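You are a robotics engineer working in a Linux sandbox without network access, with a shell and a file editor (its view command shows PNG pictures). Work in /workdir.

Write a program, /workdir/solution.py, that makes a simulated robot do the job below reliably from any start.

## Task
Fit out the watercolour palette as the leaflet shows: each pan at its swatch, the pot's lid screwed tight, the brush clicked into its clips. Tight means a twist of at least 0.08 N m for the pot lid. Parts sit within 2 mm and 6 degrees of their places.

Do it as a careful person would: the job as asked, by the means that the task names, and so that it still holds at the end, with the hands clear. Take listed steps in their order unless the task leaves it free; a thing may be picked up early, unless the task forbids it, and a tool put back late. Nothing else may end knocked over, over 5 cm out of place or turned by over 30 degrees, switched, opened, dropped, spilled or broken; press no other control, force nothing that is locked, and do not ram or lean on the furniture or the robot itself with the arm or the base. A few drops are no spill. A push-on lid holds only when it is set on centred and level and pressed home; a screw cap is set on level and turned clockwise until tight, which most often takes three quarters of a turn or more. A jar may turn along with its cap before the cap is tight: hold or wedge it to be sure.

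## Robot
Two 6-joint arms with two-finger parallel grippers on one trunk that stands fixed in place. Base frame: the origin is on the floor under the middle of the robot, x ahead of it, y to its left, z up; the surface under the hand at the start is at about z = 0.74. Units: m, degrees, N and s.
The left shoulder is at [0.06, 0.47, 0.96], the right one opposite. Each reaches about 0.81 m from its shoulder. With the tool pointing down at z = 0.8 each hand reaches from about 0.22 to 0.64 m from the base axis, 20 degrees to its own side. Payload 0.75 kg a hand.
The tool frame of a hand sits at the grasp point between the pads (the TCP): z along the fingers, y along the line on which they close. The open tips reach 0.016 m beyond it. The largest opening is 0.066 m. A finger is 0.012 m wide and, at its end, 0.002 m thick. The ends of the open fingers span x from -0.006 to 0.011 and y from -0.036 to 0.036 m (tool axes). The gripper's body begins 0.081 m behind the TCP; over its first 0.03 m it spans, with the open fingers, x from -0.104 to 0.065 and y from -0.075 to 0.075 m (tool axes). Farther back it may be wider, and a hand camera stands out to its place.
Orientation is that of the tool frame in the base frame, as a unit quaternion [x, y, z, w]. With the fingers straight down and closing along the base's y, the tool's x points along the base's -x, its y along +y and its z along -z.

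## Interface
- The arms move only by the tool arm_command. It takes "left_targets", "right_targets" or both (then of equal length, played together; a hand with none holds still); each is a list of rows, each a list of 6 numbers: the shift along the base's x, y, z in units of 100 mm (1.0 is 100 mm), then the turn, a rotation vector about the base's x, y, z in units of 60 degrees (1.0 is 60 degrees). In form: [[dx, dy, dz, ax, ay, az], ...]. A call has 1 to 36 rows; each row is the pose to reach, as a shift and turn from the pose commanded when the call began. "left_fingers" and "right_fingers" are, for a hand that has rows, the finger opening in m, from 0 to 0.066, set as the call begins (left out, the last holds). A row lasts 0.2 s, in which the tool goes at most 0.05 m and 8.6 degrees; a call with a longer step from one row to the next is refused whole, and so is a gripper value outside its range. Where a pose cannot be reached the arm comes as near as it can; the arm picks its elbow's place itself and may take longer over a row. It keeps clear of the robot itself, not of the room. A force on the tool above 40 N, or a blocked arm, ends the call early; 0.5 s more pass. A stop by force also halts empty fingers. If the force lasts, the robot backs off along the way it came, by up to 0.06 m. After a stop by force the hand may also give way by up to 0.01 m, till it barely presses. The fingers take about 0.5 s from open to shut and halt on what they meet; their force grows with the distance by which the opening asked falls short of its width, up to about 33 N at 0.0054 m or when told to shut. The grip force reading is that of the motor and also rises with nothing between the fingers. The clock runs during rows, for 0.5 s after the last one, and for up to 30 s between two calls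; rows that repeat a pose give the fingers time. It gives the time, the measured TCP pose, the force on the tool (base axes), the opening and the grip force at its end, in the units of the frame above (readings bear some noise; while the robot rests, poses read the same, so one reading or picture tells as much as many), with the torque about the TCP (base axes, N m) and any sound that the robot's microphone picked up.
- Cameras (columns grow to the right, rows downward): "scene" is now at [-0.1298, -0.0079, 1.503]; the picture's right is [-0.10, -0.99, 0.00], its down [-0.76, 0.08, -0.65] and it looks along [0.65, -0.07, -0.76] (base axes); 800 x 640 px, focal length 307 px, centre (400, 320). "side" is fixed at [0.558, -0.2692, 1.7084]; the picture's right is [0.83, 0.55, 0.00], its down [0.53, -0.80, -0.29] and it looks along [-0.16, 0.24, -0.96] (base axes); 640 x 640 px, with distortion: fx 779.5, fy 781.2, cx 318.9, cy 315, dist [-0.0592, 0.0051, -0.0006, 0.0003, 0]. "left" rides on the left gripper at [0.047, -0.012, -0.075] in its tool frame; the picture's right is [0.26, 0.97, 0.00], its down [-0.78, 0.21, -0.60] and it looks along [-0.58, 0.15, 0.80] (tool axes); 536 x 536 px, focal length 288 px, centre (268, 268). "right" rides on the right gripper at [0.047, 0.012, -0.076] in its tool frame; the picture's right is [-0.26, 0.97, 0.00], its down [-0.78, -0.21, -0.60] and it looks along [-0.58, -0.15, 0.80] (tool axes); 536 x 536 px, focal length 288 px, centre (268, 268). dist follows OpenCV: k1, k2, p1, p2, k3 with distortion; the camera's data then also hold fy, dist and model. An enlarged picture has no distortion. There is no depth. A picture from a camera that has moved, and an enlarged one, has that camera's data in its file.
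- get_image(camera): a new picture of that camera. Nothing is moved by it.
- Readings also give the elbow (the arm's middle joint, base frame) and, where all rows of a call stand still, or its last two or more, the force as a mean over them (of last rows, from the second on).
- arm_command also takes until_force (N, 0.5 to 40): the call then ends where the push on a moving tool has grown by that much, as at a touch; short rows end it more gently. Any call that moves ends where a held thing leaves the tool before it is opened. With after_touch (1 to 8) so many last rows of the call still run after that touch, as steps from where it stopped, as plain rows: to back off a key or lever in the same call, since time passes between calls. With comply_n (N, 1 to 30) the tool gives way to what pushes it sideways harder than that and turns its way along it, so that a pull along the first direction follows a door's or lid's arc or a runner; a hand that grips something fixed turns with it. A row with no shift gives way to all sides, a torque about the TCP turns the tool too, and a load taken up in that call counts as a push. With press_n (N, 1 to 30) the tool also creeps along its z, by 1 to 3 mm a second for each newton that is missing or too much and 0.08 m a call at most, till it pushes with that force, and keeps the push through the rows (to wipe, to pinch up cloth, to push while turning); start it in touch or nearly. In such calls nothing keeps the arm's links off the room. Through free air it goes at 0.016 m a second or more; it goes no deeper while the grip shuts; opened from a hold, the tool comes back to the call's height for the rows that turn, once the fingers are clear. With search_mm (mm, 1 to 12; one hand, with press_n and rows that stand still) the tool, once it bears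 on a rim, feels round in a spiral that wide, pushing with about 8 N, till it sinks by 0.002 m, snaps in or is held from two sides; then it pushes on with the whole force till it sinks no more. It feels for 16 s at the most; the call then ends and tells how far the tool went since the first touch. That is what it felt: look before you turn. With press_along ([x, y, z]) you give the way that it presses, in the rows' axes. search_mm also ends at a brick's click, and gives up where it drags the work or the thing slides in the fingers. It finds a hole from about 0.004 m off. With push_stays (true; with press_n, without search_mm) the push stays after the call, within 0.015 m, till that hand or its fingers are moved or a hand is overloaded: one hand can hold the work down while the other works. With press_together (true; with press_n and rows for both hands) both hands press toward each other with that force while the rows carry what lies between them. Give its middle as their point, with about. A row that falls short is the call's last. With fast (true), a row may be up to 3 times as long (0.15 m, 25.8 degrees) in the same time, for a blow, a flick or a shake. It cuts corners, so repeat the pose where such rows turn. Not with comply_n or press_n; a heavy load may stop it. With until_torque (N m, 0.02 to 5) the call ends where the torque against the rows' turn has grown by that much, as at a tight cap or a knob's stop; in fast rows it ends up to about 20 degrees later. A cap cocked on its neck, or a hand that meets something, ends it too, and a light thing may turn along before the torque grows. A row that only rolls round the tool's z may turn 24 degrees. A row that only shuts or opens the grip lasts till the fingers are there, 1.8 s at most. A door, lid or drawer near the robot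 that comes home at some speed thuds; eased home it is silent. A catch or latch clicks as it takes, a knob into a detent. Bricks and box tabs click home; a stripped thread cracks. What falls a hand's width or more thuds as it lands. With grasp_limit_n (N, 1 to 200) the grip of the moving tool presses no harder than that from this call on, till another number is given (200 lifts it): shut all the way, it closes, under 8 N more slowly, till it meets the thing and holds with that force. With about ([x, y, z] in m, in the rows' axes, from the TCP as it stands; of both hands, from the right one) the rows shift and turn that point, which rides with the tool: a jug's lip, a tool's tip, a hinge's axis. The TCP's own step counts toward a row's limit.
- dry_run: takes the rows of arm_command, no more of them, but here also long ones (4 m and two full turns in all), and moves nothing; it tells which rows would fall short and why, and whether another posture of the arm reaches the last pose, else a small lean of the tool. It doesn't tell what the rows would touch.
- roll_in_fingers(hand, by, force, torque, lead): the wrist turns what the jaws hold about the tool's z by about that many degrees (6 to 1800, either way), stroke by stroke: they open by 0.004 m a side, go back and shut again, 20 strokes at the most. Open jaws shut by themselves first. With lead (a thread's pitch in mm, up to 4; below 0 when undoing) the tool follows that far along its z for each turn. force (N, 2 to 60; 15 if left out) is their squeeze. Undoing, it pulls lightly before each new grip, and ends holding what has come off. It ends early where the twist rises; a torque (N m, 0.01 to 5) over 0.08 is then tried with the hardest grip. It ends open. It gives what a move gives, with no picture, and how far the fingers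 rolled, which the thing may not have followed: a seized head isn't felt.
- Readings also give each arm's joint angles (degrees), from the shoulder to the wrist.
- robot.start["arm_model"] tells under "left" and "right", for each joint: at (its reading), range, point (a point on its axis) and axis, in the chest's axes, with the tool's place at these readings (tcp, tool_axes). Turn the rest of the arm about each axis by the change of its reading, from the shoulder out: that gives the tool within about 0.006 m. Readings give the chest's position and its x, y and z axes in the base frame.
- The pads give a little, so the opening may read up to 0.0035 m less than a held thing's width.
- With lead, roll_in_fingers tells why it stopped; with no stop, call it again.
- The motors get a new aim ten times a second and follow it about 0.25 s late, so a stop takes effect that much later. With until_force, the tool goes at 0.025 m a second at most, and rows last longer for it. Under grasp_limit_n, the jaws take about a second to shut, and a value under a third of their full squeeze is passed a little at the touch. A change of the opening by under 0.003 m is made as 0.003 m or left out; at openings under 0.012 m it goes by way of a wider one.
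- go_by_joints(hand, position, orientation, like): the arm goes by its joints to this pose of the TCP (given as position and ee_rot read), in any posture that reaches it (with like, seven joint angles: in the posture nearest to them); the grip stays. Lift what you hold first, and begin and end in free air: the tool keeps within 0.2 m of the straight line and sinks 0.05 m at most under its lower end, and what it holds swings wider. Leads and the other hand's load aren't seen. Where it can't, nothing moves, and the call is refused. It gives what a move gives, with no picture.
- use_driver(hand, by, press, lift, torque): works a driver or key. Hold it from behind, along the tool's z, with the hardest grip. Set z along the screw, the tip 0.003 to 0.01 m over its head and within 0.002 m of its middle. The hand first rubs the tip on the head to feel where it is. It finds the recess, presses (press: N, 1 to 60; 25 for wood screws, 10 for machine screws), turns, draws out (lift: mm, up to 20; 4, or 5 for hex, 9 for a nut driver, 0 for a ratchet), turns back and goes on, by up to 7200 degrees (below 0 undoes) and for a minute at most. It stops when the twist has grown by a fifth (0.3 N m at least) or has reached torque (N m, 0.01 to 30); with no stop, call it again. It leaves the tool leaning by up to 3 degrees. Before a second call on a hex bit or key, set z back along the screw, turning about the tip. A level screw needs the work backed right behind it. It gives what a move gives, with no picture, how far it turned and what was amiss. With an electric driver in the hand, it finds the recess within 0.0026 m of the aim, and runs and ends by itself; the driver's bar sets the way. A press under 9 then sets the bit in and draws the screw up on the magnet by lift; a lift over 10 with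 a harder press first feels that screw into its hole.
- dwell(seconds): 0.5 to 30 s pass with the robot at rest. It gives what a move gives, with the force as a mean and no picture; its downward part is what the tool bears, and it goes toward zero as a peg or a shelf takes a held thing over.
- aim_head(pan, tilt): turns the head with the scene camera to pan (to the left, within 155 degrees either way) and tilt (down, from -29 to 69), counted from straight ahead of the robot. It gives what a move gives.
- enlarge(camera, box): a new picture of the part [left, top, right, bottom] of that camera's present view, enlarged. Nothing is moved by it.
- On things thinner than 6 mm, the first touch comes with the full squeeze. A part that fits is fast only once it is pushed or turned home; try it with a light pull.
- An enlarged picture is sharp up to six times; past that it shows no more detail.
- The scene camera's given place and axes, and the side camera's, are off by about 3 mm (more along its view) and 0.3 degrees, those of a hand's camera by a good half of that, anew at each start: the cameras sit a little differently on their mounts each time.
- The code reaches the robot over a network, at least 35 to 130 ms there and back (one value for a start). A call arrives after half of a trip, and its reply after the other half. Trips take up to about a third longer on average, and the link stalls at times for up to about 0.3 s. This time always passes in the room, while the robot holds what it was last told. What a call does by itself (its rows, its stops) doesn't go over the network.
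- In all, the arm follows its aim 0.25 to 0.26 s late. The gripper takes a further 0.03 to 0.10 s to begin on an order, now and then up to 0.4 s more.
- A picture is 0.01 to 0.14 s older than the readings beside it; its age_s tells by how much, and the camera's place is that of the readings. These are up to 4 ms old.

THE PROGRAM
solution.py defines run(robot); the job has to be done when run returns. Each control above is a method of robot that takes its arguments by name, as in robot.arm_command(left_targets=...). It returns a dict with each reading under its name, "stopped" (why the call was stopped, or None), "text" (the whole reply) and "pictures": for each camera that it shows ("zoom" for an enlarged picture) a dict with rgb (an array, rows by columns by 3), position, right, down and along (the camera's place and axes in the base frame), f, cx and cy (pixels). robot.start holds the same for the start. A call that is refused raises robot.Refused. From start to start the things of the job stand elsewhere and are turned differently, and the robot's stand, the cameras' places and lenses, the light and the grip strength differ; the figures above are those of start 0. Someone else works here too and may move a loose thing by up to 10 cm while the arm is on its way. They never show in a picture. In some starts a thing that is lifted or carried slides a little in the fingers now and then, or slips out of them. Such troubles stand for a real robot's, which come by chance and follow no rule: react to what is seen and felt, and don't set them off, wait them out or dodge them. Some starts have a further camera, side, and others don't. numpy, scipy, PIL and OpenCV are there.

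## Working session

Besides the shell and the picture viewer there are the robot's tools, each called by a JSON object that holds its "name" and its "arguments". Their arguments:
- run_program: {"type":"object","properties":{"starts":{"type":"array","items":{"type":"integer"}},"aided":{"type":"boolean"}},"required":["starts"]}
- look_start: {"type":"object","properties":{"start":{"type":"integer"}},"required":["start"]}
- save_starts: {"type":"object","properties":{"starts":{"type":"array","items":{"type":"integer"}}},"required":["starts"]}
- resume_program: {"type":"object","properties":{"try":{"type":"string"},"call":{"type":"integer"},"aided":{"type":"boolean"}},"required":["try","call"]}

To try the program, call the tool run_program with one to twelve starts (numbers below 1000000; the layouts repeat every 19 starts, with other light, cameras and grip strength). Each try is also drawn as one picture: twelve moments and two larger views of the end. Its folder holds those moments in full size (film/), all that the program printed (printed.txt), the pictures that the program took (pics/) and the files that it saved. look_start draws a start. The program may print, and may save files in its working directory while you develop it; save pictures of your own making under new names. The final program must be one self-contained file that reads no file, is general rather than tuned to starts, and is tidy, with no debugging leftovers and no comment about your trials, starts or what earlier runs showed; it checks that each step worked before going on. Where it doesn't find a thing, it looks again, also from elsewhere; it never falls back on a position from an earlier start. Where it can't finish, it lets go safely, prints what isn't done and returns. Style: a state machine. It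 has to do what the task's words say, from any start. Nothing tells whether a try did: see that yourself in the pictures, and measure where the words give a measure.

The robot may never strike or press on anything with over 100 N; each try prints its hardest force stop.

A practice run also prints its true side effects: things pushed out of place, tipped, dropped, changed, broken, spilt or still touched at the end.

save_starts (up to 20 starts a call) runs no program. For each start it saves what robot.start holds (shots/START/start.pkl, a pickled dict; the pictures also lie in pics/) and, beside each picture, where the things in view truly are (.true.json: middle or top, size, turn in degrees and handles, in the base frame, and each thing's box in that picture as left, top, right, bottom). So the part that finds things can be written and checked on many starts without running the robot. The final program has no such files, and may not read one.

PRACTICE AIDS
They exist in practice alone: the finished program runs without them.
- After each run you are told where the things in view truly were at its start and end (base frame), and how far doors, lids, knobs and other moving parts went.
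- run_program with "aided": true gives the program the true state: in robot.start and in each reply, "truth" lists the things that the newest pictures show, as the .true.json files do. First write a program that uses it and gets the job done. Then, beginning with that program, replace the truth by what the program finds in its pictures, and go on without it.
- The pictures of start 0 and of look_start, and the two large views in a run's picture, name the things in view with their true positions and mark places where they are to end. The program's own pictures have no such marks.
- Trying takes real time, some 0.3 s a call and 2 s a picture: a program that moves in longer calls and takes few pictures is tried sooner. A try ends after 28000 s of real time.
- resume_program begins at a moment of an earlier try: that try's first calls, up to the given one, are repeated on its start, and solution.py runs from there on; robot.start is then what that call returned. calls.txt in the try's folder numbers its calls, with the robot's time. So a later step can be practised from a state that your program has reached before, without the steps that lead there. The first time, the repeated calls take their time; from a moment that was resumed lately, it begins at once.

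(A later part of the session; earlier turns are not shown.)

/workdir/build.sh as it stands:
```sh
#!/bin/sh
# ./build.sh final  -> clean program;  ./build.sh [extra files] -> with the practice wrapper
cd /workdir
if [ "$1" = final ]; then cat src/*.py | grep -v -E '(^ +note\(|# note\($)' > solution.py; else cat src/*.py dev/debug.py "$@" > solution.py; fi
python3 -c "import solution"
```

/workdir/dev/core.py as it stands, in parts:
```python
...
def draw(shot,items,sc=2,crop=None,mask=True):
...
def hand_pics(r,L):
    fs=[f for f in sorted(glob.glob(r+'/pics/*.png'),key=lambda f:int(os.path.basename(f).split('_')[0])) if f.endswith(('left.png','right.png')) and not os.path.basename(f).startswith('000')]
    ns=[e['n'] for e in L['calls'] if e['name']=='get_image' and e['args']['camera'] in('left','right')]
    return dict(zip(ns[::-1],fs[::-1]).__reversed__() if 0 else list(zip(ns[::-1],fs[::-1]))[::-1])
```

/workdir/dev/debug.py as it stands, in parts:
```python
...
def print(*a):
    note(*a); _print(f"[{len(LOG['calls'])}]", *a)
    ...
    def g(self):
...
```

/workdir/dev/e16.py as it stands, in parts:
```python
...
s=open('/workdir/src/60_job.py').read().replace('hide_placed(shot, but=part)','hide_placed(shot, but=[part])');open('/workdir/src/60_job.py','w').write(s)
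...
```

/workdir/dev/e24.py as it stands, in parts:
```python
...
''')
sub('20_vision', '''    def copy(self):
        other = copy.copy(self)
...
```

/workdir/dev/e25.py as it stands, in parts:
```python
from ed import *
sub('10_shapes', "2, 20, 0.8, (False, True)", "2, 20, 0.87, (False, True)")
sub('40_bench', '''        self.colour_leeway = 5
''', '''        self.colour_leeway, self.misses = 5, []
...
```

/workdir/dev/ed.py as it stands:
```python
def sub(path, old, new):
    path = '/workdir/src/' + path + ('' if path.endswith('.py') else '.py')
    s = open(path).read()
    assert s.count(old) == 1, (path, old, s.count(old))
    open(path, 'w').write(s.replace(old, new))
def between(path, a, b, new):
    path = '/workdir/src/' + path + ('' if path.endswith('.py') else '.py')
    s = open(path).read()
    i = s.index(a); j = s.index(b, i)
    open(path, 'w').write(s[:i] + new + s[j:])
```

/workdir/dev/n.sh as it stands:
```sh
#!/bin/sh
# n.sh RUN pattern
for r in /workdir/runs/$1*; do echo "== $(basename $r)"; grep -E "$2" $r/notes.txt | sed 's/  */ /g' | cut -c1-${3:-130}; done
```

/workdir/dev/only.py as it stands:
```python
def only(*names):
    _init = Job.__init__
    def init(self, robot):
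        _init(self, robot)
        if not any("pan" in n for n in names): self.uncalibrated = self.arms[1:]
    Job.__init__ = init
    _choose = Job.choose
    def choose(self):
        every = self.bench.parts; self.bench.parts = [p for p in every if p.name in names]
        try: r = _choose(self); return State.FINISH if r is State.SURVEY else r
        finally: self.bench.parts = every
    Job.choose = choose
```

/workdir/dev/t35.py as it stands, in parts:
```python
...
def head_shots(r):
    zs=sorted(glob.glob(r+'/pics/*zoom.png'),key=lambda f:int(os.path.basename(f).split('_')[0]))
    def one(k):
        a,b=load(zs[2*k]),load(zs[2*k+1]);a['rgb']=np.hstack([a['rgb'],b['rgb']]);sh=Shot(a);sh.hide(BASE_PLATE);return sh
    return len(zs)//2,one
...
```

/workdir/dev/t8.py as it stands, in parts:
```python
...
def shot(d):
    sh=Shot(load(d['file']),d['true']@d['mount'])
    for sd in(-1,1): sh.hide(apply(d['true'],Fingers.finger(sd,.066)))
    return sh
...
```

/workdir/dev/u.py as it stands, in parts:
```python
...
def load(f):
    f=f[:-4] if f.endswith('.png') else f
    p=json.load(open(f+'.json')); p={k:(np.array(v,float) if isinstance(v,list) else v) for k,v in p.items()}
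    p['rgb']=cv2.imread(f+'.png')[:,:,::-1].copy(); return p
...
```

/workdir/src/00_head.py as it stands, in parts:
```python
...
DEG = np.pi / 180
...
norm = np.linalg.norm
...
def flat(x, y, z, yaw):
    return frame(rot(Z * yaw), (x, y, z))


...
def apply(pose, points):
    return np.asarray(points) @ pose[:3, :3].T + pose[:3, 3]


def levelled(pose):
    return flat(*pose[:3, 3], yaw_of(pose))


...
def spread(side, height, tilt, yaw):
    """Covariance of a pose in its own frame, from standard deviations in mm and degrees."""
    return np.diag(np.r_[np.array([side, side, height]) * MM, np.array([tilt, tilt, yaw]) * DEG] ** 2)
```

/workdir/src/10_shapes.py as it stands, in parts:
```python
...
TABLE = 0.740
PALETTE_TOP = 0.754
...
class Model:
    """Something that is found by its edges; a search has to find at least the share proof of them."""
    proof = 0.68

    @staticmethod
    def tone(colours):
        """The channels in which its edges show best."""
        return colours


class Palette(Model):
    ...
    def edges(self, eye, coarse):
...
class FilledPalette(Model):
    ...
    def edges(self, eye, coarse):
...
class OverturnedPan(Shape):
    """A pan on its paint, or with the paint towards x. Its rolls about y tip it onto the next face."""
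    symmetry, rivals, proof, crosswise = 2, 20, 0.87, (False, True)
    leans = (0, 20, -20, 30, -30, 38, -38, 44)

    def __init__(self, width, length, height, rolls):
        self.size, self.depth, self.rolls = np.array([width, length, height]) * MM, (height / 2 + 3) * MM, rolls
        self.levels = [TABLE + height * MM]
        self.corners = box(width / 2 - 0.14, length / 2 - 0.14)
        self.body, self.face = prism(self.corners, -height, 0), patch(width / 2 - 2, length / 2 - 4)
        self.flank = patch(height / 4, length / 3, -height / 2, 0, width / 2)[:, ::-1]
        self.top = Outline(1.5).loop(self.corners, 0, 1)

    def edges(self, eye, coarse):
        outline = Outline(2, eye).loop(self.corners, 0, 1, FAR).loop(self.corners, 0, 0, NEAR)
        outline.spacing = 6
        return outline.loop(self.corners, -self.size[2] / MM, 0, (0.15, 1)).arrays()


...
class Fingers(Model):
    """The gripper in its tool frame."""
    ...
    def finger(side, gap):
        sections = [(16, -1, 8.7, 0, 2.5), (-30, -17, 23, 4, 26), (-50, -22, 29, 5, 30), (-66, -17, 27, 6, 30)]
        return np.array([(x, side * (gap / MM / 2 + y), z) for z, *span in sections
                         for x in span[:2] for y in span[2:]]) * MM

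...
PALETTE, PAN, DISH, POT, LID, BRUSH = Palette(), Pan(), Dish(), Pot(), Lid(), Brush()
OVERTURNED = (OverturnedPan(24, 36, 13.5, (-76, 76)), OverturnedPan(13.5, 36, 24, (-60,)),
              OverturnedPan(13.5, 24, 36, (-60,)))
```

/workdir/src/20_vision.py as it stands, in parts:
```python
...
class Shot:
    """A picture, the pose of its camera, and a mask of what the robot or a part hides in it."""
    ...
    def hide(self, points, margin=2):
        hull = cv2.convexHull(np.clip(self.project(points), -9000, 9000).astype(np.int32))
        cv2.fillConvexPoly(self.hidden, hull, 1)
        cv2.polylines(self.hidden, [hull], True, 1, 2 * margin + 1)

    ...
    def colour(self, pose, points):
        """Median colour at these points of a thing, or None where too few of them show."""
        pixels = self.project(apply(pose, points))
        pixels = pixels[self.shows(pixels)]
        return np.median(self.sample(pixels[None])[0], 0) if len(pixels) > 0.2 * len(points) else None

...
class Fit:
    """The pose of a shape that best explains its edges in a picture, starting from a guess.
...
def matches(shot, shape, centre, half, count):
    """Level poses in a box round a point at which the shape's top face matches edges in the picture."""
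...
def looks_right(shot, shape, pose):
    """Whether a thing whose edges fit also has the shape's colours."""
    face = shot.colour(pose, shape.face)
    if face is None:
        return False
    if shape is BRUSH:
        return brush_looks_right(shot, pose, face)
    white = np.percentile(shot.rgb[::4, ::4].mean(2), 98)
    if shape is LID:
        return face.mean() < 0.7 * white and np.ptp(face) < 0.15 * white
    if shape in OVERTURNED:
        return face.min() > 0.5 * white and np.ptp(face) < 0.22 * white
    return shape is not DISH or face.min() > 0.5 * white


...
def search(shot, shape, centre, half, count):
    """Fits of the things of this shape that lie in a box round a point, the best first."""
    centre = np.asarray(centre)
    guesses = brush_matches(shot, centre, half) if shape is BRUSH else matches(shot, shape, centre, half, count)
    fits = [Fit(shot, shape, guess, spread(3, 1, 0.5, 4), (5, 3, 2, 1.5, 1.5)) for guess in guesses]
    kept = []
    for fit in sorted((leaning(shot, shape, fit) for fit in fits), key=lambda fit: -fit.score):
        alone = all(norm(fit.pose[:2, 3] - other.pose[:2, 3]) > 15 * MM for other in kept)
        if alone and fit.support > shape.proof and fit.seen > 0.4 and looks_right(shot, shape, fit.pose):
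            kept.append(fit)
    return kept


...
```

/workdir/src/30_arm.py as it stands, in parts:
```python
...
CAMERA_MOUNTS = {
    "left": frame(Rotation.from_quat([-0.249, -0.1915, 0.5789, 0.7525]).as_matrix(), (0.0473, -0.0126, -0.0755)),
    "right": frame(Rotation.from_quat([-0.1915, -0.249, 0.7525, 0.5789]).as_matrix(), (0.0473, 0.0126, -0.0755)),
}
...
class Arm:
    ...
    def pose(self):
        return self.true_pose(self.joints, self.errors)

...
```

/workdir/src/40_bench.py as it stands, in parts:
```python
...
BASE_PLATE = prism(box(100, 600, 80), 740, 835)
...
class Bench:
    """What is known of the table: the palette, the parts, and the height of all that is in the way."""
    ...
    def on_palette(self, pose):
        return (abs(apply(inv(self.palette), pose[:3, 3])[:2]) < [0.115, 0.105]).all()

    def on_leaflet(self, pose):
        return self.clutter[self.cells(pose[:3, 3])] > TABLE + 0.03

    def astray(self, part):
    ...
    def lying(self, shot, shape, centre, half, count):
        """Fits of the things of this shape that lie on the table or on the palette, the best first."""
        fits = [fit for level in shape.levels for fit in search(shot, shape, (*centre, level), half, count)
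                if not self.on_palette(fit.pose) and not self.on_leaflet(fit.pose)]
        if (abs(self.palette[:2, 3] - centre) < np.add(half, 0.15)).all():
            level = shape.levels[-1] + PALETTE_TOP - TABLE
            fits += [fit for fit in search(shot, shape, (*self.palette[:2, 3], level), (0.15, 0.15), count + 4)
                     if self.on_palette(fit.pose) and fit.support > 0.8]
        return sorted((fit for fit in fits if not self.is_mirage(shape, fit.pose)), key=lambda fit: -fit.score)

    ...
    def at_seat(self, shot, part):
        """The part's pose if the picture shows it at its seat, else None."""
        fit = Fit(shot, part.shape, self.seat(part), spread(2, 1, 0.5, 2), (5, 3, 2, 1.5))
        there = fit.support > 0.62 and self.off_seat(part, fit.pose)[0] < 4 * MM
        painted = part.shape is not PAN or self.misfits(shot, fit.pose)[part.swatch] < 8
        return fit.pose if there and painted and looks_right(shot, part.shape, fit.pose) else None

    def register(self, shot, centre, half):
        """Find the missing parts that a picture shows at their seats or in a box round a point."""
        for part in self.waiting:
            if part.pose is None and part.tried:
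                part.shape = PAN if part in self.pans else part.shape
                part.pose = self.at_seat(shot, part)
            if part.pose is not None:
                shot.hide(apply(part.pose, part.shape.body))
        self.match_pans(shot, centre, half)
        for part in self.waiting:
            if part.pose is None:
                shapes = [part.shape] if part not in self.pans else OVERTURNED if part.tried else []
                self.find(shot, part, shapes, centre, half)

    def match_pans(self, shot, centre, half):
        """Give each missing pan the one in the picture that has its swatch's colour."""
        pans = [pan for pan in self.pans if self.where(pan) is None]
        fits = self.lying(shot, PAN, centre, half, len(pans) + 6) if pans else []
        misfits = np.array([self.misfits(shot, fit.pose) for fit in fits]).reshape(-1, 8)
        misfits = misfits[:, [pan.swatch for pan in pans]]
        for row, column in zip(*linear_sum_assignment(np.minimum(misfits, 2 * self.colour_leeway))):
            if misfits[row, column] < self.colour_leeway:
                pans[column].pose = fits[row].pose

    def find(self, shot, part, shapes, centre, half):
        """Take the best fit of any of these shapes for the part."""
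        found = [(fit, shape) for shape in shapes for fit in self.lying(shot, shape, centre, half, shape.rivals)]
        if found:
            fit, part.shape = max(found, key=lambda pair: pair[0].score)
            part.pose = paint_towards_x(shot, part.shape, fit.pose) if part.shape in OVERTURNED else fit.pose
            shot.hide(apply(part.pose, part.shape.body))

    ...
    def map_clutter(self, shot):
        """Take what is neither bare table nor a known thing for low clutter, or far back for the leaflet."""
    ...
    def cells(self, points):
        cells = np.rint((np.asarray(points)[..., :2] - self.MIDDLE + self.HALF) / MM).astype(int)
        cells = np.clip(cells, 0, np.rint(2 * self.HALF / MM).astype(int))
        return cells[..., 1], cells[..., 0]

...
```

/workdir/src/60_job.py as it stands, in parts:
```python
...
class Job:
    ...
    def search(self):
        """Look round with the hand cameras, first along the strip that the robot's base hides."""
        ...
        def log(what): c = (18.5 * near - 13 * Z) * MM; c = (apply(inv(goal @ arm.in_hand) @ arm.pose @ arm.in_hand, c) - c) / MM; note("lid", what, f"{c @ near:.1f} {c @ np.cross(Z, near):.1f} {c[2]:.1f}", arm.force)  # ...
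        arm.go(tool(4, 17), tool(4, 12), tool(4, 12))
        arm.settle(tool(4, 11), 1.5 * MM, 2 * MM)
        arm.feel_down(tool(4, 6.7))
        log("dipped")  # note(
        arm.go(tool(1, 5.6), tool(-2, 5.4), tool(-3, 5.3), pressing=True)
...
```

```bash
cd /workdir; dev/n.sh 036 "DROP|PAINT|SIDE|END|:" 110 | grep -v "dropped\|Not done"; grep -n "" runs/036_start41/notes.txt | sed -n 8,40p | cut -c1-150; cd dev; python3 show.py 036_start41 -c 84 96 | cut -c1-170
```

```text
== 036_start20
[25] DROP pan 1 [-114.11 -16.95 29.82]
[95] DROP pan 2 [-156.79 -68.18 17.5 ]
[188] DROP pan 5 [-180.95 22.86 27.07]
== 036_start26
[28] DROP pan 1 [-126.69 -5.24 30.77]
[36] plan pan 1 PAINT left lean 38 xFalse cost 10.6 [467.04 149.67 753.6 ] relay
[65] plan pan 1 SIDE left lean 20 xFalse cost 0.4 [388.53 239.98 764.04] relay
[111] DROP pan 2 [-79.63 -6.35 32.16]
[140] check: the pan 2 does not sit in its place
[215] DROP pan 5 [-53.05 -21.67 37.09]
[223] plan pan 5 PAINT right lean 20 xFalse cost 0.9 [405.89 55.29 767.62] relay
[247] plan pan 5 SIDE right lean -20 xFalse cost 1.3 [ 292.51 -119.65 764.07] relay
== 036_start35
[69] DROP pan 2 [ 0.01 -45.48 30.8 ]
[77] plan pan 2 SIDE left lean 30 xFalse cost 1.4 [457.92 -9.17 775.55] relay
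[102] plan pan 2 PAINT left lean 20 xFalse cost 0.9 [297.94 153.06 753.59] relay
[105] pick: the pan 2 is not where it was
[112] plan pan 2 PAINT left lean 30 xFalse cost 1.0 [297.88 152.69 753.49] relay
[134] plan pan 2 SIDE left lean -20 xFalse cost 1.0 [305.73 158.66 764. ] relay
[207] DROP pan 3 [ 94.27 -60.94 43.22]
[233] plan pan 3 PAINT left lean 20 xFalse cost 1.5 [368.63 -17.1 767.27] relay
[257] plan pan 3 SIDE left lean -20 xFalse cost 1.0 [305.06 159.26 764.04] relay
[308] check: the pan 3 does not sit in its place
[383] DROP pan 5 [43.85 -0.05 36.38]
== 036_start41
[26] DROP pan 1 [-164.4 1.28 27.87]
[72] plan pan 1 SIDE left lean 20 xFalse cost 0.4 [442.41 233.56 762.22] relay
[75] pick: the pan 1 is not where it was
[92] plan pan 1 SIDE left lean -38 xFalse cost 339.4 [173.61 219.66 764.38] relay
[94] pick: the left hand was stopped: out of reach
[101] plan pan 1 SIDE left lean -38 xFalse cost 340.1 [173.61 219.66 764.38] relay
[104] pick: the left hand was stopped: out of reach
[111] plan pan 1 SIDE left lean -38 xFalse cost 340.8 [173.61 219.66 764.38] relay
[114] pick: the left hand was stopped: out of reach
[121] plan pan 1 SIDE left lean -38 xFalse cost 341.5 [173.61 219.66 764.38] relay
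[124] pick: the left hand was stopped: out of reach
[131] plan pan 1 SIDE left lean -38 xFalse cost 342.2 [173.61 219.66 764.38] relay
[134] pick: the left hand was stopped: out of reach
[141] plan pan 1 SIDE left lean -38 xFalse cost 342.9 [173.61 219.66 764.38] relay
[144] pick: the left hand was stopped: out of reach
[151] plan pan 1 SIDE left lean -38 xFalse cost 343.6 [173.61 219.66 764.38] relay
[154] pick: the left hand was stopped: out of reach
[161] plan pan 1 SIDE left lean 30 xFalse cost 344.2 [173.61 219.66 764.38] relay
[163] pick: the left hand was stopped: out of reach
== 036_start46
[50] DROP pan 1 [-70.25 10.58 43.9 ]
[58] plan pan 1 PAINT right lean 20 xFalse cost 1.5 [ 467.59 -209.64 767.55] relay
[82] plan pan 1 SIDE right lean 20 xFalse cost 0.4 [ 512.4 -320.83 764.03] relay
[133] DROP pan 2 [-40.1 24.73 33.92]
[168] insert: the right hand was stopped: stopped in row 8 (right hand): the held thing left the tool; the com
[175] plan pan 3 PAINT right lean 30 xFalse cost 1.2 [438.05 -65.75 767.57] relay
[197] plan pan 3 SIDE right lean -20 xFalse cost 3.7 [ 286.34 -139.36 764.18] relay
8:[20] part pan 1 ['1.00'] [456.55 127.93 753.26] tilt 0 [  0.  42.  82. 100.  42. 115.  57. 113.]
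9:[23] part pan 1 ['0.99'] [456.49 127.81 752.95] tilt 0 [ 0. 22. 51. 68. 30. 76. 29. 72.]
10:[26] DROP pan 1 [-164.4     1.28   27.87]
11:[29] insert: dropped pan 1
12:[34] inspect []
13:[34] survey missing ['pan 1', 'pan 7']
14:[72] plan pan 1 SIDE left lean 20 xFalse cost 0.4 [442.41 233.56 762.22] relay
15:[75] pick: the pan 1 is not where it was
16:[82] inspect []
17:[82] survey missing ['pan 1']
18:[92] plan pan 1 SIDE left lean -38 xFalse cost 339.4 [173.61 219.66 764.38] relay
19:[94] pick: the left hand was stopped: out of reach
20:[101] inspect []
21:[101] survey missing []
22:[101] plan pan 1 SIDE left lean -38 xFalse cost 340.1 [173.61 219.66 764.38] relay
23:[104] pick: the left hand was stopped: out of reach
24:[111] inspect []
25:[111] survey missing []
26:[111] plan pan 1 SIDE left lean -38 xFalse cost 340.8 [173.61 219.66 764.38] relay
27:[114] pick: the left hand was stopped: out of reach
28:[121] inspect []
29:[121] survey missing []
30:[121] plan pan 1 SIDE left lean -38 xFalse cost 341.5 [173.61 219.66 764.38] relay
31:[124] pick: the left hand was stopped: out of reach
32:[131] inspect []
33:[131] survey missing []
34:[131] plan pan 1 SIDE left lean -38 xFalse cost 342.2 [173.61 219.66 764.38] relay
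35:[134] pick: the left hand was stopped: out of reach
36:[141] inspect []
37:[141] survey missing []
38:[141] plan pan 1 SIDE left lean -38 xFalse cost 342.9 [173.61 219.66 764.38] relay
39:[144] pick: the left hand was stopped: out of reach
40:[151] inspect []
84 search travel/go l 7 [228.72 299.08 909.29] off [-1.3 -0.9 -0.7] 1.1d F [-2.  3.  1.] gap 0.0522 
85 search set_fingers l 1 [229.12 298.97 908.6 ] off [-0.9 -1.  -1.4] 1.2d F [-2.  3.  0.] gap 0.0659 
86 pic l
87 search travel/go l 10 [227.14 195.38 908.69] off [-1.5  0.4 -1.3] 0.6d F [-3.  4. -1.] gap 0.0659 
88 search set_fingers l 1 [227.24 195.28 908.79] off [-1.4  0.3 -1.2] 0.6d F [-3.  4. -1.] gap 0.0659 
89 pic l
90 search travel/go l 10 [230.    98.71 910.05] off [-0.  -1.3  0.1] 0.7d F [-4.  7. -1.] gap 0.0659 
91 search set_fingers l 1 [230.    98.61 910.05] off [-0.  -1.4  0.1] 0.7d F [-3.  5. -0.] gap 0.0659 
92 pic l
93 pick set_fingers l 1 [231.09  97.8  910.27] off [ 1.1 -2.2  0.3] 0.5d F [-1.  2.  0.] gap 0.046 
94 pick travel/go l 16 [188.66 222.02 841.23] off [-0.5  2.3 41.9] 0.5d F [-1.  1.  2.] gap 0.046 
95 survey travel/go l 27 [320.33 367.28 941.33] off [ 40.3 -55.6 -18.7] 33.1d F [ 4. -2. -1.] gap 0.046 
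96 survey travel/go l 8 [280.31 421.54 954.9 ] off [ 0.3 -1.4 -5.1] 1.1d F [ 5. -2. -1.] gap 0.046 
```

```bash
cd /workdir/dev; python3 show.py 036_start41 73 104 0.8 3; python3 - <<'E'
import pickle
L=pickle.load(open('/workdir/runs/036_start41/log.pkl','rb'))
print(L['calls'][93]['res']['text'][:900])
E
```

```text
time: 267.1
left_position: [0.1902, 0.2176, 0.8439]
left_ee_rot: [0.887, 0.02, -0.462, 0.005]
left_wrist_force: [-1.0, 1.1, 2.1]
left_ft_torque: [0.04, 0.14, -0.05]
left_finger_gap: 0.046
left_grip_force: 0.0
left_joint angles: [40.0, 29.0, 0.0, 112.6, 33.3, 85.9, -154.8]
left_elbow: [0.211, 0.3429, 1.1939]
left hand out of reach, approached as far as the arm can: row 14 (row 14: the arm would meet the robot's body; short by 0.013 m and 0.0 degrees)
right_position: [0.2797, -0.4262, 0.9591]
right_ee_rot: [-0.019, 0.999, -0.007, -0.026]
right_wrist_force: [0.2, -0.1, 0.1]
right_ft_torque: [-0.02, 0.01, -0.01]
right_finger_gap: 0.0659
right_grip_force: 0.0
right_joint angles: [11.4, -20.0, 0.0, 130.3, -0.2, 72.9, 9.4]
right_elbow: [0.0141, -0.4789, 1.2618]
left joints allow a turn about the tool's z of: [20.0, -330.0]
chest position: [0.0001, -0.0001, 0.9599]
chest axes: [[1.0, 0.0, 0.0], 
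```

View /workdir/v/a.png

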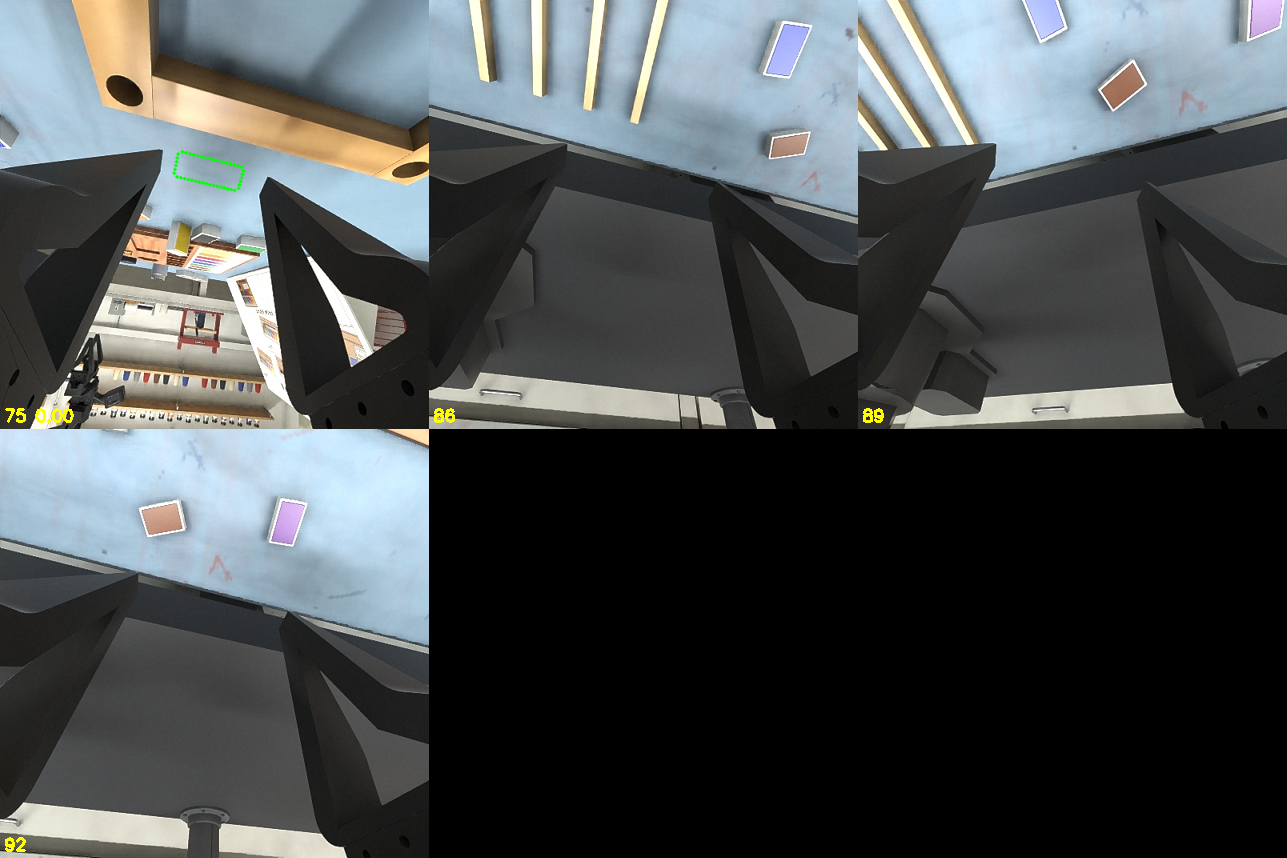

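```bash
cd /workdir/dev; cat > t65.py <<'E'
from t35 import *
r='/workdir/runs/036_start41';n,one=head_shots(r);sh=one(1);S=OVERTURNED[2]
b=Bench();b.palette=levelled(search(sh,PALETTE,(0.44,-0.06,PALETTE_TOP),(.25,.4),3)[0].pose);b.map_clutter(one(0))
G=matches(sh,S,np.r_[b.MIDDLE,S.levels[0]],(.26,.48),200)
print([i for i,g in enumerate(G) if norm(g[:2,3]-[.439,.067])<.01])
ims=[]
for y in (-44,46):
    f=Fit(sh,S,flat(.440,.068,S.levels[0],y*DEG),spread(3,1,.5,4),(5,3,2,1.5,1.5));print(f.support,f.seen,looks_right(sh,S,f.pose),sh.colour(f.pose,S.face),b.on_palette(f.pose));ims.append(draw(sh,[(S,f.pose)],4,200))
L=pickle.load(open(r+'/log.pkl','rb'));hp=hand_pics(r,L)
for n in (72,92):
    e=L['calls'][n-1];a=e['arms']['left'];s=Shot(load(hp[n]),a['pose']@CAMERA_MOUNTS['left'])
    for side in(-1,1): s.hide(apply(a['pose'],Fingers.finger(side,.066)))
    for f in search(s,OVERTURNED[1],(.44 if n==72 else .22,.1,.764),(.13,.15),20): print(n,f.support,f.seen,f.pose[:3,3],s.colour(f.pose,OVERTURNED[1].face));ims.append(draw(s,[(OVERTURNED[1],f.pose)],3,200))
cv2.imwrite('/workdir/v/a.png',np.hstack(ims))
E
python3 t65.py
```

```text
[0]
0.34210526315789475 1.0 True [253.87 253.05 249.41] False
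0.9736842105263158 1.0 True [254.7  254.6  250.96] False
```

View /workdir/v/a.png

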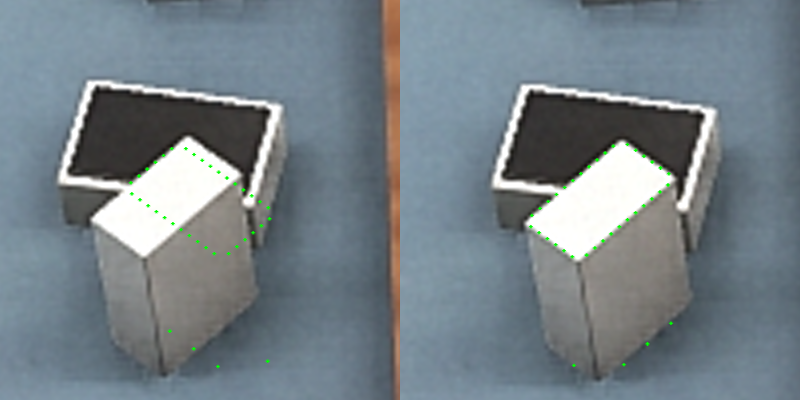

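```bash
cd /workdir/dev; cat > e26.py <<'E'
from ed import *
sub('10_shapes', '''    """Something that is found by its edges; a search has to find at least the share proof of them."""
    proof = 0.68
''', '''    """Something that is found by its edges. proof is the support, and the share in view, that a search asks."""
    proof = (0.68, 0.4)
''')
sub('10_shapes', "2, 20, 0.87, (False, True)", "2, 20, (0.87, 0.8), (False, True)")
sub('20_vision', "if alone and fit.support > shape.proof and fit.seen > 0.4 and looks_right(shot, shape, fit.pose):",
 "if alone and all(np.greater((fit.support, fit.seen), shape.proof)) and looks_right(shot, shape, fit.pose):")
sub('40_bench', '''    def on_leaflet(self, pose):
        return self.clutter[self.cells(pose[:3, 3])] > TABLE + 0.03
''', '''    def on_table(self, pose):
        """Whether a pose is clear of the palette, the robot's base and the leaflet."""
        behind = self.clutter[self.cells(pose[:3, 3])] > TABLE + 0.03
        return pose[0, 3] > BASE_PLATE[:, 0].max() and not behind and not self.on_palette(pose)
''')
sub('40_bench', "if not self.on_palette(fit.pose) and not self.on_leaflet(fit.pose)]", "if self.on_table(fit.pose)]")
between('40_bench', '    def register', '    def match_pans', '''    def register(self, shot, centre, half):
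        """Find the missing parts that a picture shows at their seats or in a box round a point."""
        unmasked = copy.deepcopy(shot)
        for part in self.waiting:
            if part.pose is None and part.tried:
                part.shape = PAN if part in self.pans else part.shape
                part.pose = self.at_seat(shot, part)
            if part.pose is not None:
                shot.hide(apply(part.pose, part.shape.body))
        self.match_pans(shot, centre, half)
        for part in self.waiting:
            if part.pose is None and part not in self.pans:
                self.find(shot, part, [part.shape], centre, half)
            elif part.pose is None and part.tried:
                self.find(unmasked, part, OVERTURNED, centre, half)

''')
E
python3 e26.py; grep -n "" /workdir/runs/036_start35/notes.txt | awk -F'[][]' '$2>=100 && $2<=114 || $2>=280 && $2<=330' | cut -c1-150;  grep -n "" /workdir/runs/036_start26/notes.txt | awk -F'[][]' '$2>=111 && $2<=165' | cut -c1-150; python3 show.py 036_start35 104 116 0.7 3
```

```text
30:[102] inspect 1.00 []
31:[102] survey missing []
32:[102] plan pan 2 PAINT left lean 20 xFalse cost 0.9 [297.94 153.06 753.59] relay
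33:[105] pick: the pan 2 is not where it was
34:[112] inspect 1.00 []
35:[112] survey missing []
36:[112] plan pan 2 PAINT left lean 30 xFalse cost 1.0 [297.88 152.69 753.49] relay
77:[281] part pan 3 ['1.00'] [300.48 154.05 753.63] tilt 0 [84. 42.  0. 98. 88. 94. 24. 91.]
78:[284] part pan 3 ['1.00'] [300.89 154.19 753.7 ] tilt 0 [63. 29.  0. 74. 68. 73. 12. 66.]
79:[292] in hand pan 3 0.90 0.66 [ 0.51  0.11 -0.55 -0.1  -0.89  0.12]
80:[292] swatch 0 0 0 0 0 0 0 0 1.00 0.22 [ 0.13 -0.17 -0.23  0.13 -0.08 -0.1 ]
81:[296] in hand pan 3 0.86 0.66 [-0.01 -0.03 -0.06  0.    0.55  0.03]
82:[296] swatch 0 0 0 0 0 0 0 0 1.00 0.19 [-0.29  0.04 -0.13  0.05  0.04 -0.01]
83:[297] inserted [-0.05  1.69  5.16  0.51 -0.68 -0.39] 9.7
84:[302] in hand pan 3 0.70 0.67 [-0.19 -0.05 -0.16 -0.21  0.86  0.11]
85:[302] swatch 0 0 0 0 0 0 0 0 1.00 0.18 [ 1.22  1.19 -0.08 -0.04  0.03 -0.06]
86:[305] inserted [ 0.86  1.57  5.4   0.22 -0.54  0.15] 7.6
87:[308] swatch 0 0 0 0 0 0 0 0 0.99 0.30 [ 0.13  0.04 -0.04  0.07 -0.04 -0.08]
88:[308] check pan 3 0.77 [-3.1   0.05  1.03] 8.3
89:[308] check: the pan 3 does not sit in its place
90:[315] inspect 1.00 1.00 []
91:[315] survey missing []
92:[315] plan pan 3  right lean 20 xFalse cost 0.4 [492.18 -63.04 761.11] 
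93:[319] part pan 3 ['1.00'] [494.64 -62.25 762.49] tilt 0 [64. 30.  0. 75. 69. 74. 14. 68.]
94:[321] part pan 3 ['1.00'] [494.71 -62.31 762.4 ] tilt 0 [42. 17.  0. 49. 46. 50.  3. 41.]
95:[325] in hand pan 3 0.97 0.70 [ 0.14  0.07 -0.21 -0.07  0.16 -0.09]
96:[325] swatch 0 0 0 0 0 0 0 0 0.98 0.38 [ 0.72  1.32  0.57 -0.24  0.08 -0.55]
97:[327] in hand pan 3 0.96 0.70 [-0.18 -0.01  0.15 -0.03  0.91  0.01]
98:[327] swatch 0 0 0 0 0 0 0 0 0.94 0.33 [ 0.25  0.08  0.24 -0.28  0.07 -0.02]
99:[328] inserted [ 0.54  0.53  0.46  0.33 -0.16 -0.08] 4.7
37:[111] DROP pan 2 [-79.63  -6.35  32.16]
38:[114] insert: dropped pan 2
39:[119] inspect 1.00 []
40:[119] survey missing []
41:[119] plan pan 2  left lean 20 xFalse cost 0.5 [439.15  29.99 768.89] 
42:[122] part pan 2 ['1.00'] [440.9   29.   765.18] tilt 10 [ 65.   0.  36. 127.  73. 126.  12. 109.]
43:[124] part pan 2 ['1.00'] [441.01  28.91 765.12] tilt 10 [ 60.   0.  26. 115.  68. 114.   4.  98.]
44:[128] in hand pan 2 0.99 0.71 [ 0.29 -0.05  0.33 -0.01 -0.37 -0.38]
45:[128] swatch 0 0 0 0 0 0 0 0 1.00 0.20 [ 1.35 -0.59 -0.03 -0.03  0.03 -0.23]
46:[130] in hand pan 2 1.00 0.71 [ 0.06 -0.02 -0.13 -0.06 -0.22 -0.04]
47:[130] swatch 0 0 0 0 0 0 0 0 1.00 0.19 [-0.23  0.08  0.22  0.12 -0.05 -0.06]
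48:[131] inserted [-0.91 -2.37  4.53 -0.65  0.32 -0.24] 9.8
49:[135] in hand pan 2 1.00 0.71 [ 0.39  0.16 -0.7   0.43 -2.24 -0.32]
50:[135] swatch 0 0 0 0 0 0 0 0 1.00 0.20 [-0.24 -0.71  0.03  0.18 -0.04  0.26]
51:[137] inserted [-1.3  -3.36  5.48 -0.56  0.4   0.18] 8.2
52:[140] swatch 0 0 0 0 0 0 0 0 1.00 0.31 [-0.66 -0.68  0.32  0.09 -0.15  0.26]
53:[140] check pan 2 1.00 [2.52 4.63 5.5 ] 1.1
54:[140] check: the pan 2 does not sit in its place
55:[147] inspect 1.00 []
56:[147] survey missing []
57:[147] plan pan 2  left lean 10 xFalse cost 0.1 [452.2   54.34 767.22] 
58:[150] part pan 2 ['1.00'] [452.2   54.67 766.95] tilt 1 [ 60.   0.  32. 118.  69. 117.   8. 100.]
59:[154] part pan 2 ['1.00'] [451.97  54.55 766.74] tilt 0 [ 61.   0.  30. 118.  69. 118.   6. 100.]
60:[159] in hand pan 2 1.00 0.67 [-0.4  -0.06 -0.06 -0.    0.48 -0.22]
61:[159] swatch 0 0 0 0 0 0 0 0 1.00 0.18 [ 2.09 -0.54  0.02 -0.25  0.03 -0.17]
62:[162] in hand pan 2 0.99 0.67 [ 0.06 -0.03 -0.03 -0.15 -0.39 -0.05]
63:[162] swatch 0 0 0 0 0 0 0 0 0.99 0.18 [ 0.08 -0.04 -0.25 -0.15 -0.01  0.01]
64:[163] inserted [ 0.5   0.38  1.4  -0.05 -0.22  0.17] 6.9
```

View /workdir/v/a.png

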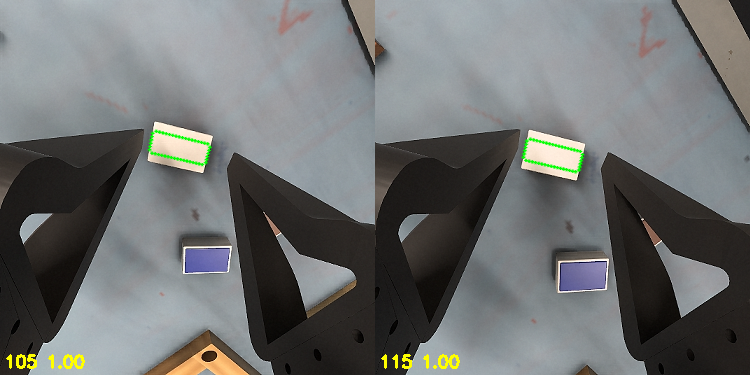

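```bash
cd /workdir/dev; cat > e27.py <<'E'
from ed import *
sub('20_vision', "np.ptp(face) < 0.22 * white", "np.ptp(face) < 0.22 * face.max()")
E
python3 e27.py; cd ..; ./build.sh dev/only.py dev/x12.py
```

```text
(no output)
```

{"name": "run_program", "arguments": {"starts": [41,22,29,43,48], "aided": true}}

```text
start 41: the program ran to its end; ended at 885 s after 435 calls; force stops 0; side effects: none; picture: runs/037_start41/film.png
truly, at the start (base frame, m): watercolour palette middle [0.447, -0.09, 0.748], turned -90.0 degrees; paint pan middle [0.456, 0.126, 0.747], turned 3.0 degrees; paint pan middle [0.384, 0.109, 0.747], turned 33.0 degrees; paint pan middle [0.539, 0.137, 0.747], turned -89.0 degrees; paint pan middle [0.259, 0.038, 0.747], turned 96.0 degrees; paint pan middle [0.301, 0.199, 0.747], turned 98.0 degrees; paint pan middle [0.531, 0.063, 0.747], turned 93.0 degrees; paint pan middle [0.233, 0.148, 0.747], turned -156.0 degrees; paint pan middle [0.469, 0.069, 0.747], turned -13.0 degrees; mixing dish middle [0.51, -0.376, 0.748], turned -36.0 degrees; water pot middle [0.413, -0.305, 0.759], turned -158.0 degrees; pot lid middle [0.331, -0.279, 0.746], turned -45.0 degrees; travel brush middle [0.244, -0.284, 0.752], turned -92.0 degrees; brush rest middle [0.245, -0.28, 0.746], turned -92.0 degrees; palette leaflet middle [0.71, -0.136, 0.873], turned -92.0 degrees; mould rib middle [0.282, 0.305, 0.747], turned -90.0 degrees
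truly, at the end (base frame, m): watercolour palette middle [0.445, -0.09, 0.748], turned -89.0 degrees; paint pan middle [0.442, 0.007, 0.755], turned 90.0 degrees; paint pan middle [0.442, -0.02, 0.755], turned 91.0 degrees; paint pan middle [0.442, -0.049, 0.755], turned -89.0 degrees; paint pan middle [0.443, -0.076, 0.755], turned 90.0 degrees; paint pan middle [0.443, -0.104, 0.755], turned -89.0 degrees; paint pan middle [0.531, 0.063, 0.747], turned 93.0 degrees; paint pan middle [0.233, 0.148, 0.747], turned -156.0 degrees; paint pan middle [0.472, 0.068, 0.747], turned -11.0 degrees; mixing dish middle [0.51, -0.376, 0.748], turned -36.0 degrees; water pot middle [0.413, -0.305, 0.759], turned -158.0 degrees; pot lid middle [0.331, -0.279, 0.746], turned -45.0 degrees; travel brush middle [0.244, -0.284, 0.752], turned -92.0 degrees; mould rib middle [0.282, 0.44, 0.747], turned -90.0 degrees; mould rib middle [0.282, 0.395, 0.747], turned -90.0 degrees; mould rib middle [0.282, 0.35, 0.747], turned -90.0 degrees
[28] insert: dropped pan 1
[52] pick: the pan 1 is not where it was
[104] pick: the pan 1 is not where it was
[171] insert: dropped pan 2
[195] pick: the pan 2 is not where it was
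[328] insert: dropped pan 4
[435] Not done: pan 6, pan 7, pan 8, mixing dish, pot, lid, brush

start 22: the program ran to its end; ended at 596 s after 342 calls; force stops 0; side effects: none; picture: runs/037_start22/film.png
truly, at the start (base frame, m): watercolour palette middle [0.447, -0.09, 0.748], turned -90.0 degrees; paint pan middle [0.456, 0.126, 0.747], turned 3.0 degrees; paint pan middle [0.384, 0.11, 0.747], turned 33.0 degrees; paint pan middle [0.539, 0.137, 0.747], turned -89.0 degrees; paint pan middle [0.259, 0.038, 0.747], turned 96.0 degrees; paint pan middle [0.301, 0.199, 0.747], turned 98.0 degrees; paint pan middle [0.531, 0.063, 0.747], turned 93.0 degrees; paint pan middle [0.233, 0.148, 0.747], turned -156.0 degrees; paint pan middle [0.469, 0.069, 0.747], turned -13.0 degrees; mixing dish middle [0.51, -0.376, 0.748], turned -36.0 degrees; water pot middle [0.413, -0.305, 0.759], turned -158.0 degrees; pot lid middle [0.331, -0.279, 0.746], turned -45.0 degrees; travel brush middle [0.244, -0.284, 0.752], turned -92.0 degrees; brush rest middle [0.245, -0.28, 0.746], turned -92.0 degrees; mould rib middle [0.282, 0.305, 0.747], turned -90.0 degrees; mould rib middle [0.282, 0.35, 0.747], turned -90.0 degrees
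truly, at the end (base frame, m): watercolour palette middle [0.445, -0.088, 0.748], turned -90.0 degrees; paint pan middle [0.443, 0.01, 0.755], turned 90.0 degrees; paint pan middle [0.443, -0.018, 0.755], turned 90.0 degrees; paint pan middle [0.443, -0.046, 0.755], turned -89.0 degrees; paint pan middle [0.443, -0.074, 0.755], turned 90.0 degrees; paint pan middle [0.443, -0.102, 0.755], turned -90.0 degrees; paint pan middle [0.531, 0.063, 0.747], turned 93.0 degrees; paint pan middle [0.233, 0.148, 0.747], turned -156.0 degrees; paint pan middle [0.469, 0.069, 0.747], turned -13.0 degrees; mixing dish middle [0.51, -0.376, 0.748], turned -36.0 degrees; water pot middle [0.413, -0.305, 0.759], turned -158.0 degrees; pot lid middle [0.331, -0.279, 0.746], turned -45.0 degrees; travel brush middle [0.244, -0.284, 0.752], turned -92.0 degrees; mould rib middle [0.282, 0.44, 0.747], turned -90.0 degrees; mould rib middle [0.282, 0.395, 0.747], turned -90.0 degrees; mould rib middle [0.282, 0.35, 0.747], turned -90.0 degrees
[28] insert: dropped pan 1
[139] insert: dropped pan 2
[246] insert: dropped pan 4
[342] Not done: pan 6, pan 7, pan 8, mixing dish, pot, lid, brush

start 29: the program ran to its end; ended at 576 s after 306 calls; force stops 0; side effects: none; picture: runs/037_start29/film.png
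truly, at the start (base frame, m): watercolour palette middle [0.451, -0.096, 0.748], turned -81.0 degrees; paint pan middle [0.424, 0.171, 0.747], turned -83.0 degrees; paint pan middle [0.316, 0.084, 0.747], turned -54.0 degrees; paint pan middle [0.512, 0.204, 0.747], turned -160.0 degrees; paint pan middle [0.229, -0.067, 0.747], turned -85.0 degrees; paint pan middle [0.367, 0.182, 0.747], turned 133.0 degrees; paint pan middle [0.512, 0.086, 0.747], turned 44.0 degrees; paint pan middle [0.306, 0.14, 0.747], turned -87.0 degrees; paint pan middle [0.408, 0.111, 0.747], turned 157.0 degrees; mixing dish middle [0.462, -0.356, 0.748], turned -83.0 degrees; water pot middle [0.356, -0.308, 0.759], turned -89.0 degrees; pot lid middle [0.367, -0.376, 0.746], turned 53.0 degrees; travel brush middle [0.279, -0.324, 0.752], turned -103.0 degrees; brush rest middle [0.28, -0.321, 0.746], turned -103.0 degrees; mould rib middle [0.282, 0.305, 0.747], turned -90.0 degrees; mould rib middle [0.282, 0.35, 0.747], turned -90.0 degrees
truly, at the end (base frame, m): watercolour palette middle [0.449, -0.097, 0.748], turned -80.0 degrees; paint pan middle [0.43, -0.001, 0.755], turned 100.0 degrees; paint pan middle [0.435, -0.028, 0.755], turned -80.0 degrees; paint pan middle [0.44, -0.056, 0.755], turned 100.0 degrees; paint pan middle [0.445, -0.083, 0.755], turned 100.0 degrees; paint pan middle [0.449, -0.11, 0.755], turned 100.0 degrees; paint pan middle [0.512, 0.086, 0.747], turned 44.0 degrees; paint pan middle [0.306, 0.14, 0.747], turned -87.0 degrees; paint pan middle [0.408, 0.111, 0.747], turned 157.0 degrees; mixing dish middle [0.462, -0.356, 0.748], turned -83.0 degrees; water pot middle [0.356, -0.308, 0.759], turned -89.0 degrees; pot lid middle [0.367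, -0.376, 0.746], turned 53.0 degrees; travel brush middle [0.279, -0.324, 0.752], turned -103.0 degrees; mould rib middle [0.282, 0.44, 0.747], turned -90.0 degrees; mould rib middle [0.282, 0.395, 0.747], turned -90.0 degrees; mould rib middle [0.282, 0.35, 0.747], turned -90.0 degrees
[29] insert: dropped pan 1
[67] insert: dropped pan 2
[148] insert: dropped pan 3
[306] Not done: pan 6, pan 7, pan 8, mixing dish, pot, lid, brush

start 43: the program ran to its end; ended at 531 s after 292 calls; force stops 0; side effects: none; picture: runs/037_start43/film.png
truly, at the start (base frame, m): watercolour palette middle [0.44, -0.095, 0.748], turned -100.0 degrees; paint pan middle [0.431, 0.214, 0.747], turned -78.0 degrees; paint pan middle [0.485, 0.126, 0.747], turned 88.0 degrees; paint pan middle [0.595, 0.203, 0.747], turned 88.0 degrees; paint pan middle [0.264, 0.019, 0.747], turned -144.0 degrees; paint pan middle [0.278, 0.08, 0.747], turned -116.0 degrees; paint pan middle [0.585, 0.101, 0.747], turned -146.0 degrees; paint pan middle [0.332, 0.146, 0.747], turned -113.0 degrees; paint pan middle [0.468, 0.076, 0.747], turned -81.0 degrees; mixing dish middle [0.563, -0.328, 0.748], turned -119.0 degrees; water pot middle [0.384, -0.296, 0.759], turned -77.0 degrees; pot lid middle [0.281, -0.359, 0.746], turned 13.0 degrees; travel brush middle [0.252, -0.177, 0.752], turned -115.0 degrees; brush rest middle [0.254, -0.174, 0.746], turned -115.0 degrees; mould rib middle [0.282, 0.355, 0.747], turned -90.0 degrees; palette leaflet middle [0.729, -0.102, 0.873], turned -93.0 degrees
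truly, at the end (base frame, m): watercolour palette middle [0.437, -0.096, 0.748], turned -99.0 degrees; paint pan middle [0.451, 0.001, 0.755], turned -100.0 degrees; paint pan middle [0.447, -0.026, 0.755], turned 81.0 degrees; paint pan middle [0.442, -0.054, 0.755], turned -99.0 degrees; paint pan middle [0.438, -0.082, 0.755], turned 81.0 degrees; paint pan middle [0.433, -0.109, 0.755], turned 81.0 degrees; paint pan middle [0.585, 0.101, 0.747], turned -146.0 degrees; paint pan middle [0.332, 0.146, 0.747], turned -113.0 degrees; paint pan middle [0.464, 0.074, 0.747], turned -83.0 degrees; mixing dish middle [0.563, -0.328, 0.748], turned -119.0 degrees; water pot middle [0.384, -0.296, 0.759], turned -77.0 degrees; pot lid middle [0.281, -0.359, 0.746], turned 13.0 degrees; travel brush middle [0.252, -0.177, 0.752], turned -115.0 degrees; mould rib middle [0.282, 0.445, 0.747], turned -90.0 degrees; mould rib middle [0.282, 0.4, 0.747], turned -90.0 degrees; mould rib middle [0.282, 0.49, 0.747], turned -90.0 degrees
[31] insert: dropped pan 1
[113] insert: dropped pan 2
[164] insert: the left hand was stopped: stopped in row 11 (left hand): the held thing left the tool; the commanded pose is now the measured one
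[225] insert: dropped pan 4
[292] Not done: pan 6, pan 7, pan 8, mixing dish, pot, lid, brush

start 48: the program ran to its end; ended at 650 s after 346 calls; force stops 0; side effects: none; picture: runs/037_start48/film.png
truly, at the start (base frame, m): watercolour palette middle [0.451, -0.096, 0.748], turned -81.0 degrees; paint pan middle [0.424, 0.171, 0.747], turned -83.0 degrees; paint pan middle [0.316, 0.084, 0.747], turned -54.0 degrees; paint pan middle [0.512, 0.204, 0.747], turned -160.0 degrees; paint pan middle [0.229, -0.067, 0.747], turned -85.0 degrees; paint pan middle [0.367, 0.182, 0.747], turned 133.0 degrees; paint pan middle [0.512, 0.086, 0.747], turned 44.0 degrees; paint pan middle [0.306, 0.14, 0.747], turned -87.0 degrees; paint pan middle [0.408, 0.111, 0.747], turned 157.0 degrees; mixing dish middle [0.462, -0.356, 0.748], turned -83.0 degrees; water pot middle [0.356, -0.308, 0.759], turned -89.0 degrees; pot lid middle [0.367, -0.376, 0.746], turned 53.0 degrees; travel brush middle [0.279, -0.324, 0.752], turned -103.0 degrees; brush rest middle [0.28, -0.321, 0.746], turned -103.0 degrees; palette leaflet middle [0.72, -0.127, 0.873], turned -93.0 degrees; mould rib middle [0.282, 0.305, 0.747], turned -90.0 degrees
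truly, at the end (base frame, m): watercolour palette middle [0.449, -0.097, 0.748], turned -80.0 degrees; paint pan middle [0.43, -0.001, 0.755], turned -81.0 degrees; paint pan middle [0.435, -0.028, 0.755], turned -80.0 degrees; paint pan middle [0.439, -0.056, 0.755], turned 99.0 degrees; paint pan middle [0.444, -0.083, 0.755], turned 100.0 degrees; paint pan middle [0.449, -0.111, 0.755], turned 100.0 degrees; paint pan middle [0.512, 0.086, 0.747], turned 44.0 degrees; paint pan middle [0.306, 0.14, 0.747], turned -87.0 degrees; paint pan middle [0.408, 0.111, 0.747], turned 157.0 degrees; mixing dish middle [0.462, -0.356, 0.748], turned -83.0 degrees; water pot middle [0.356, -0.308, 0.759], turned -89.0 degrees; pot lid middle [0.367, -0.376, 0.746], turned 53.0 degrees; travel brush middle [0.279, -0.324, 0.752], turned -103.0 degrees; mould rib middle [0.282, 0.44, 0.747], turned -90.0 degrees; mould rib middle [0.282, 0.395, 0.747], turned -90.0 degrees; mould rib middle [0.282, 0.35, 0.747], turned -90.0 degrees
[52] insert: dropped pan 2
[123] insert: dropped pan 3
[144] pick: the pan 3 is not where it was
[206] insert: dropped pan 4
[238] pick: the pan 4 is not where it was
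[346] Not done: pan 6, pan 7, pan 8, mixing dish, pot, lid, brush
```

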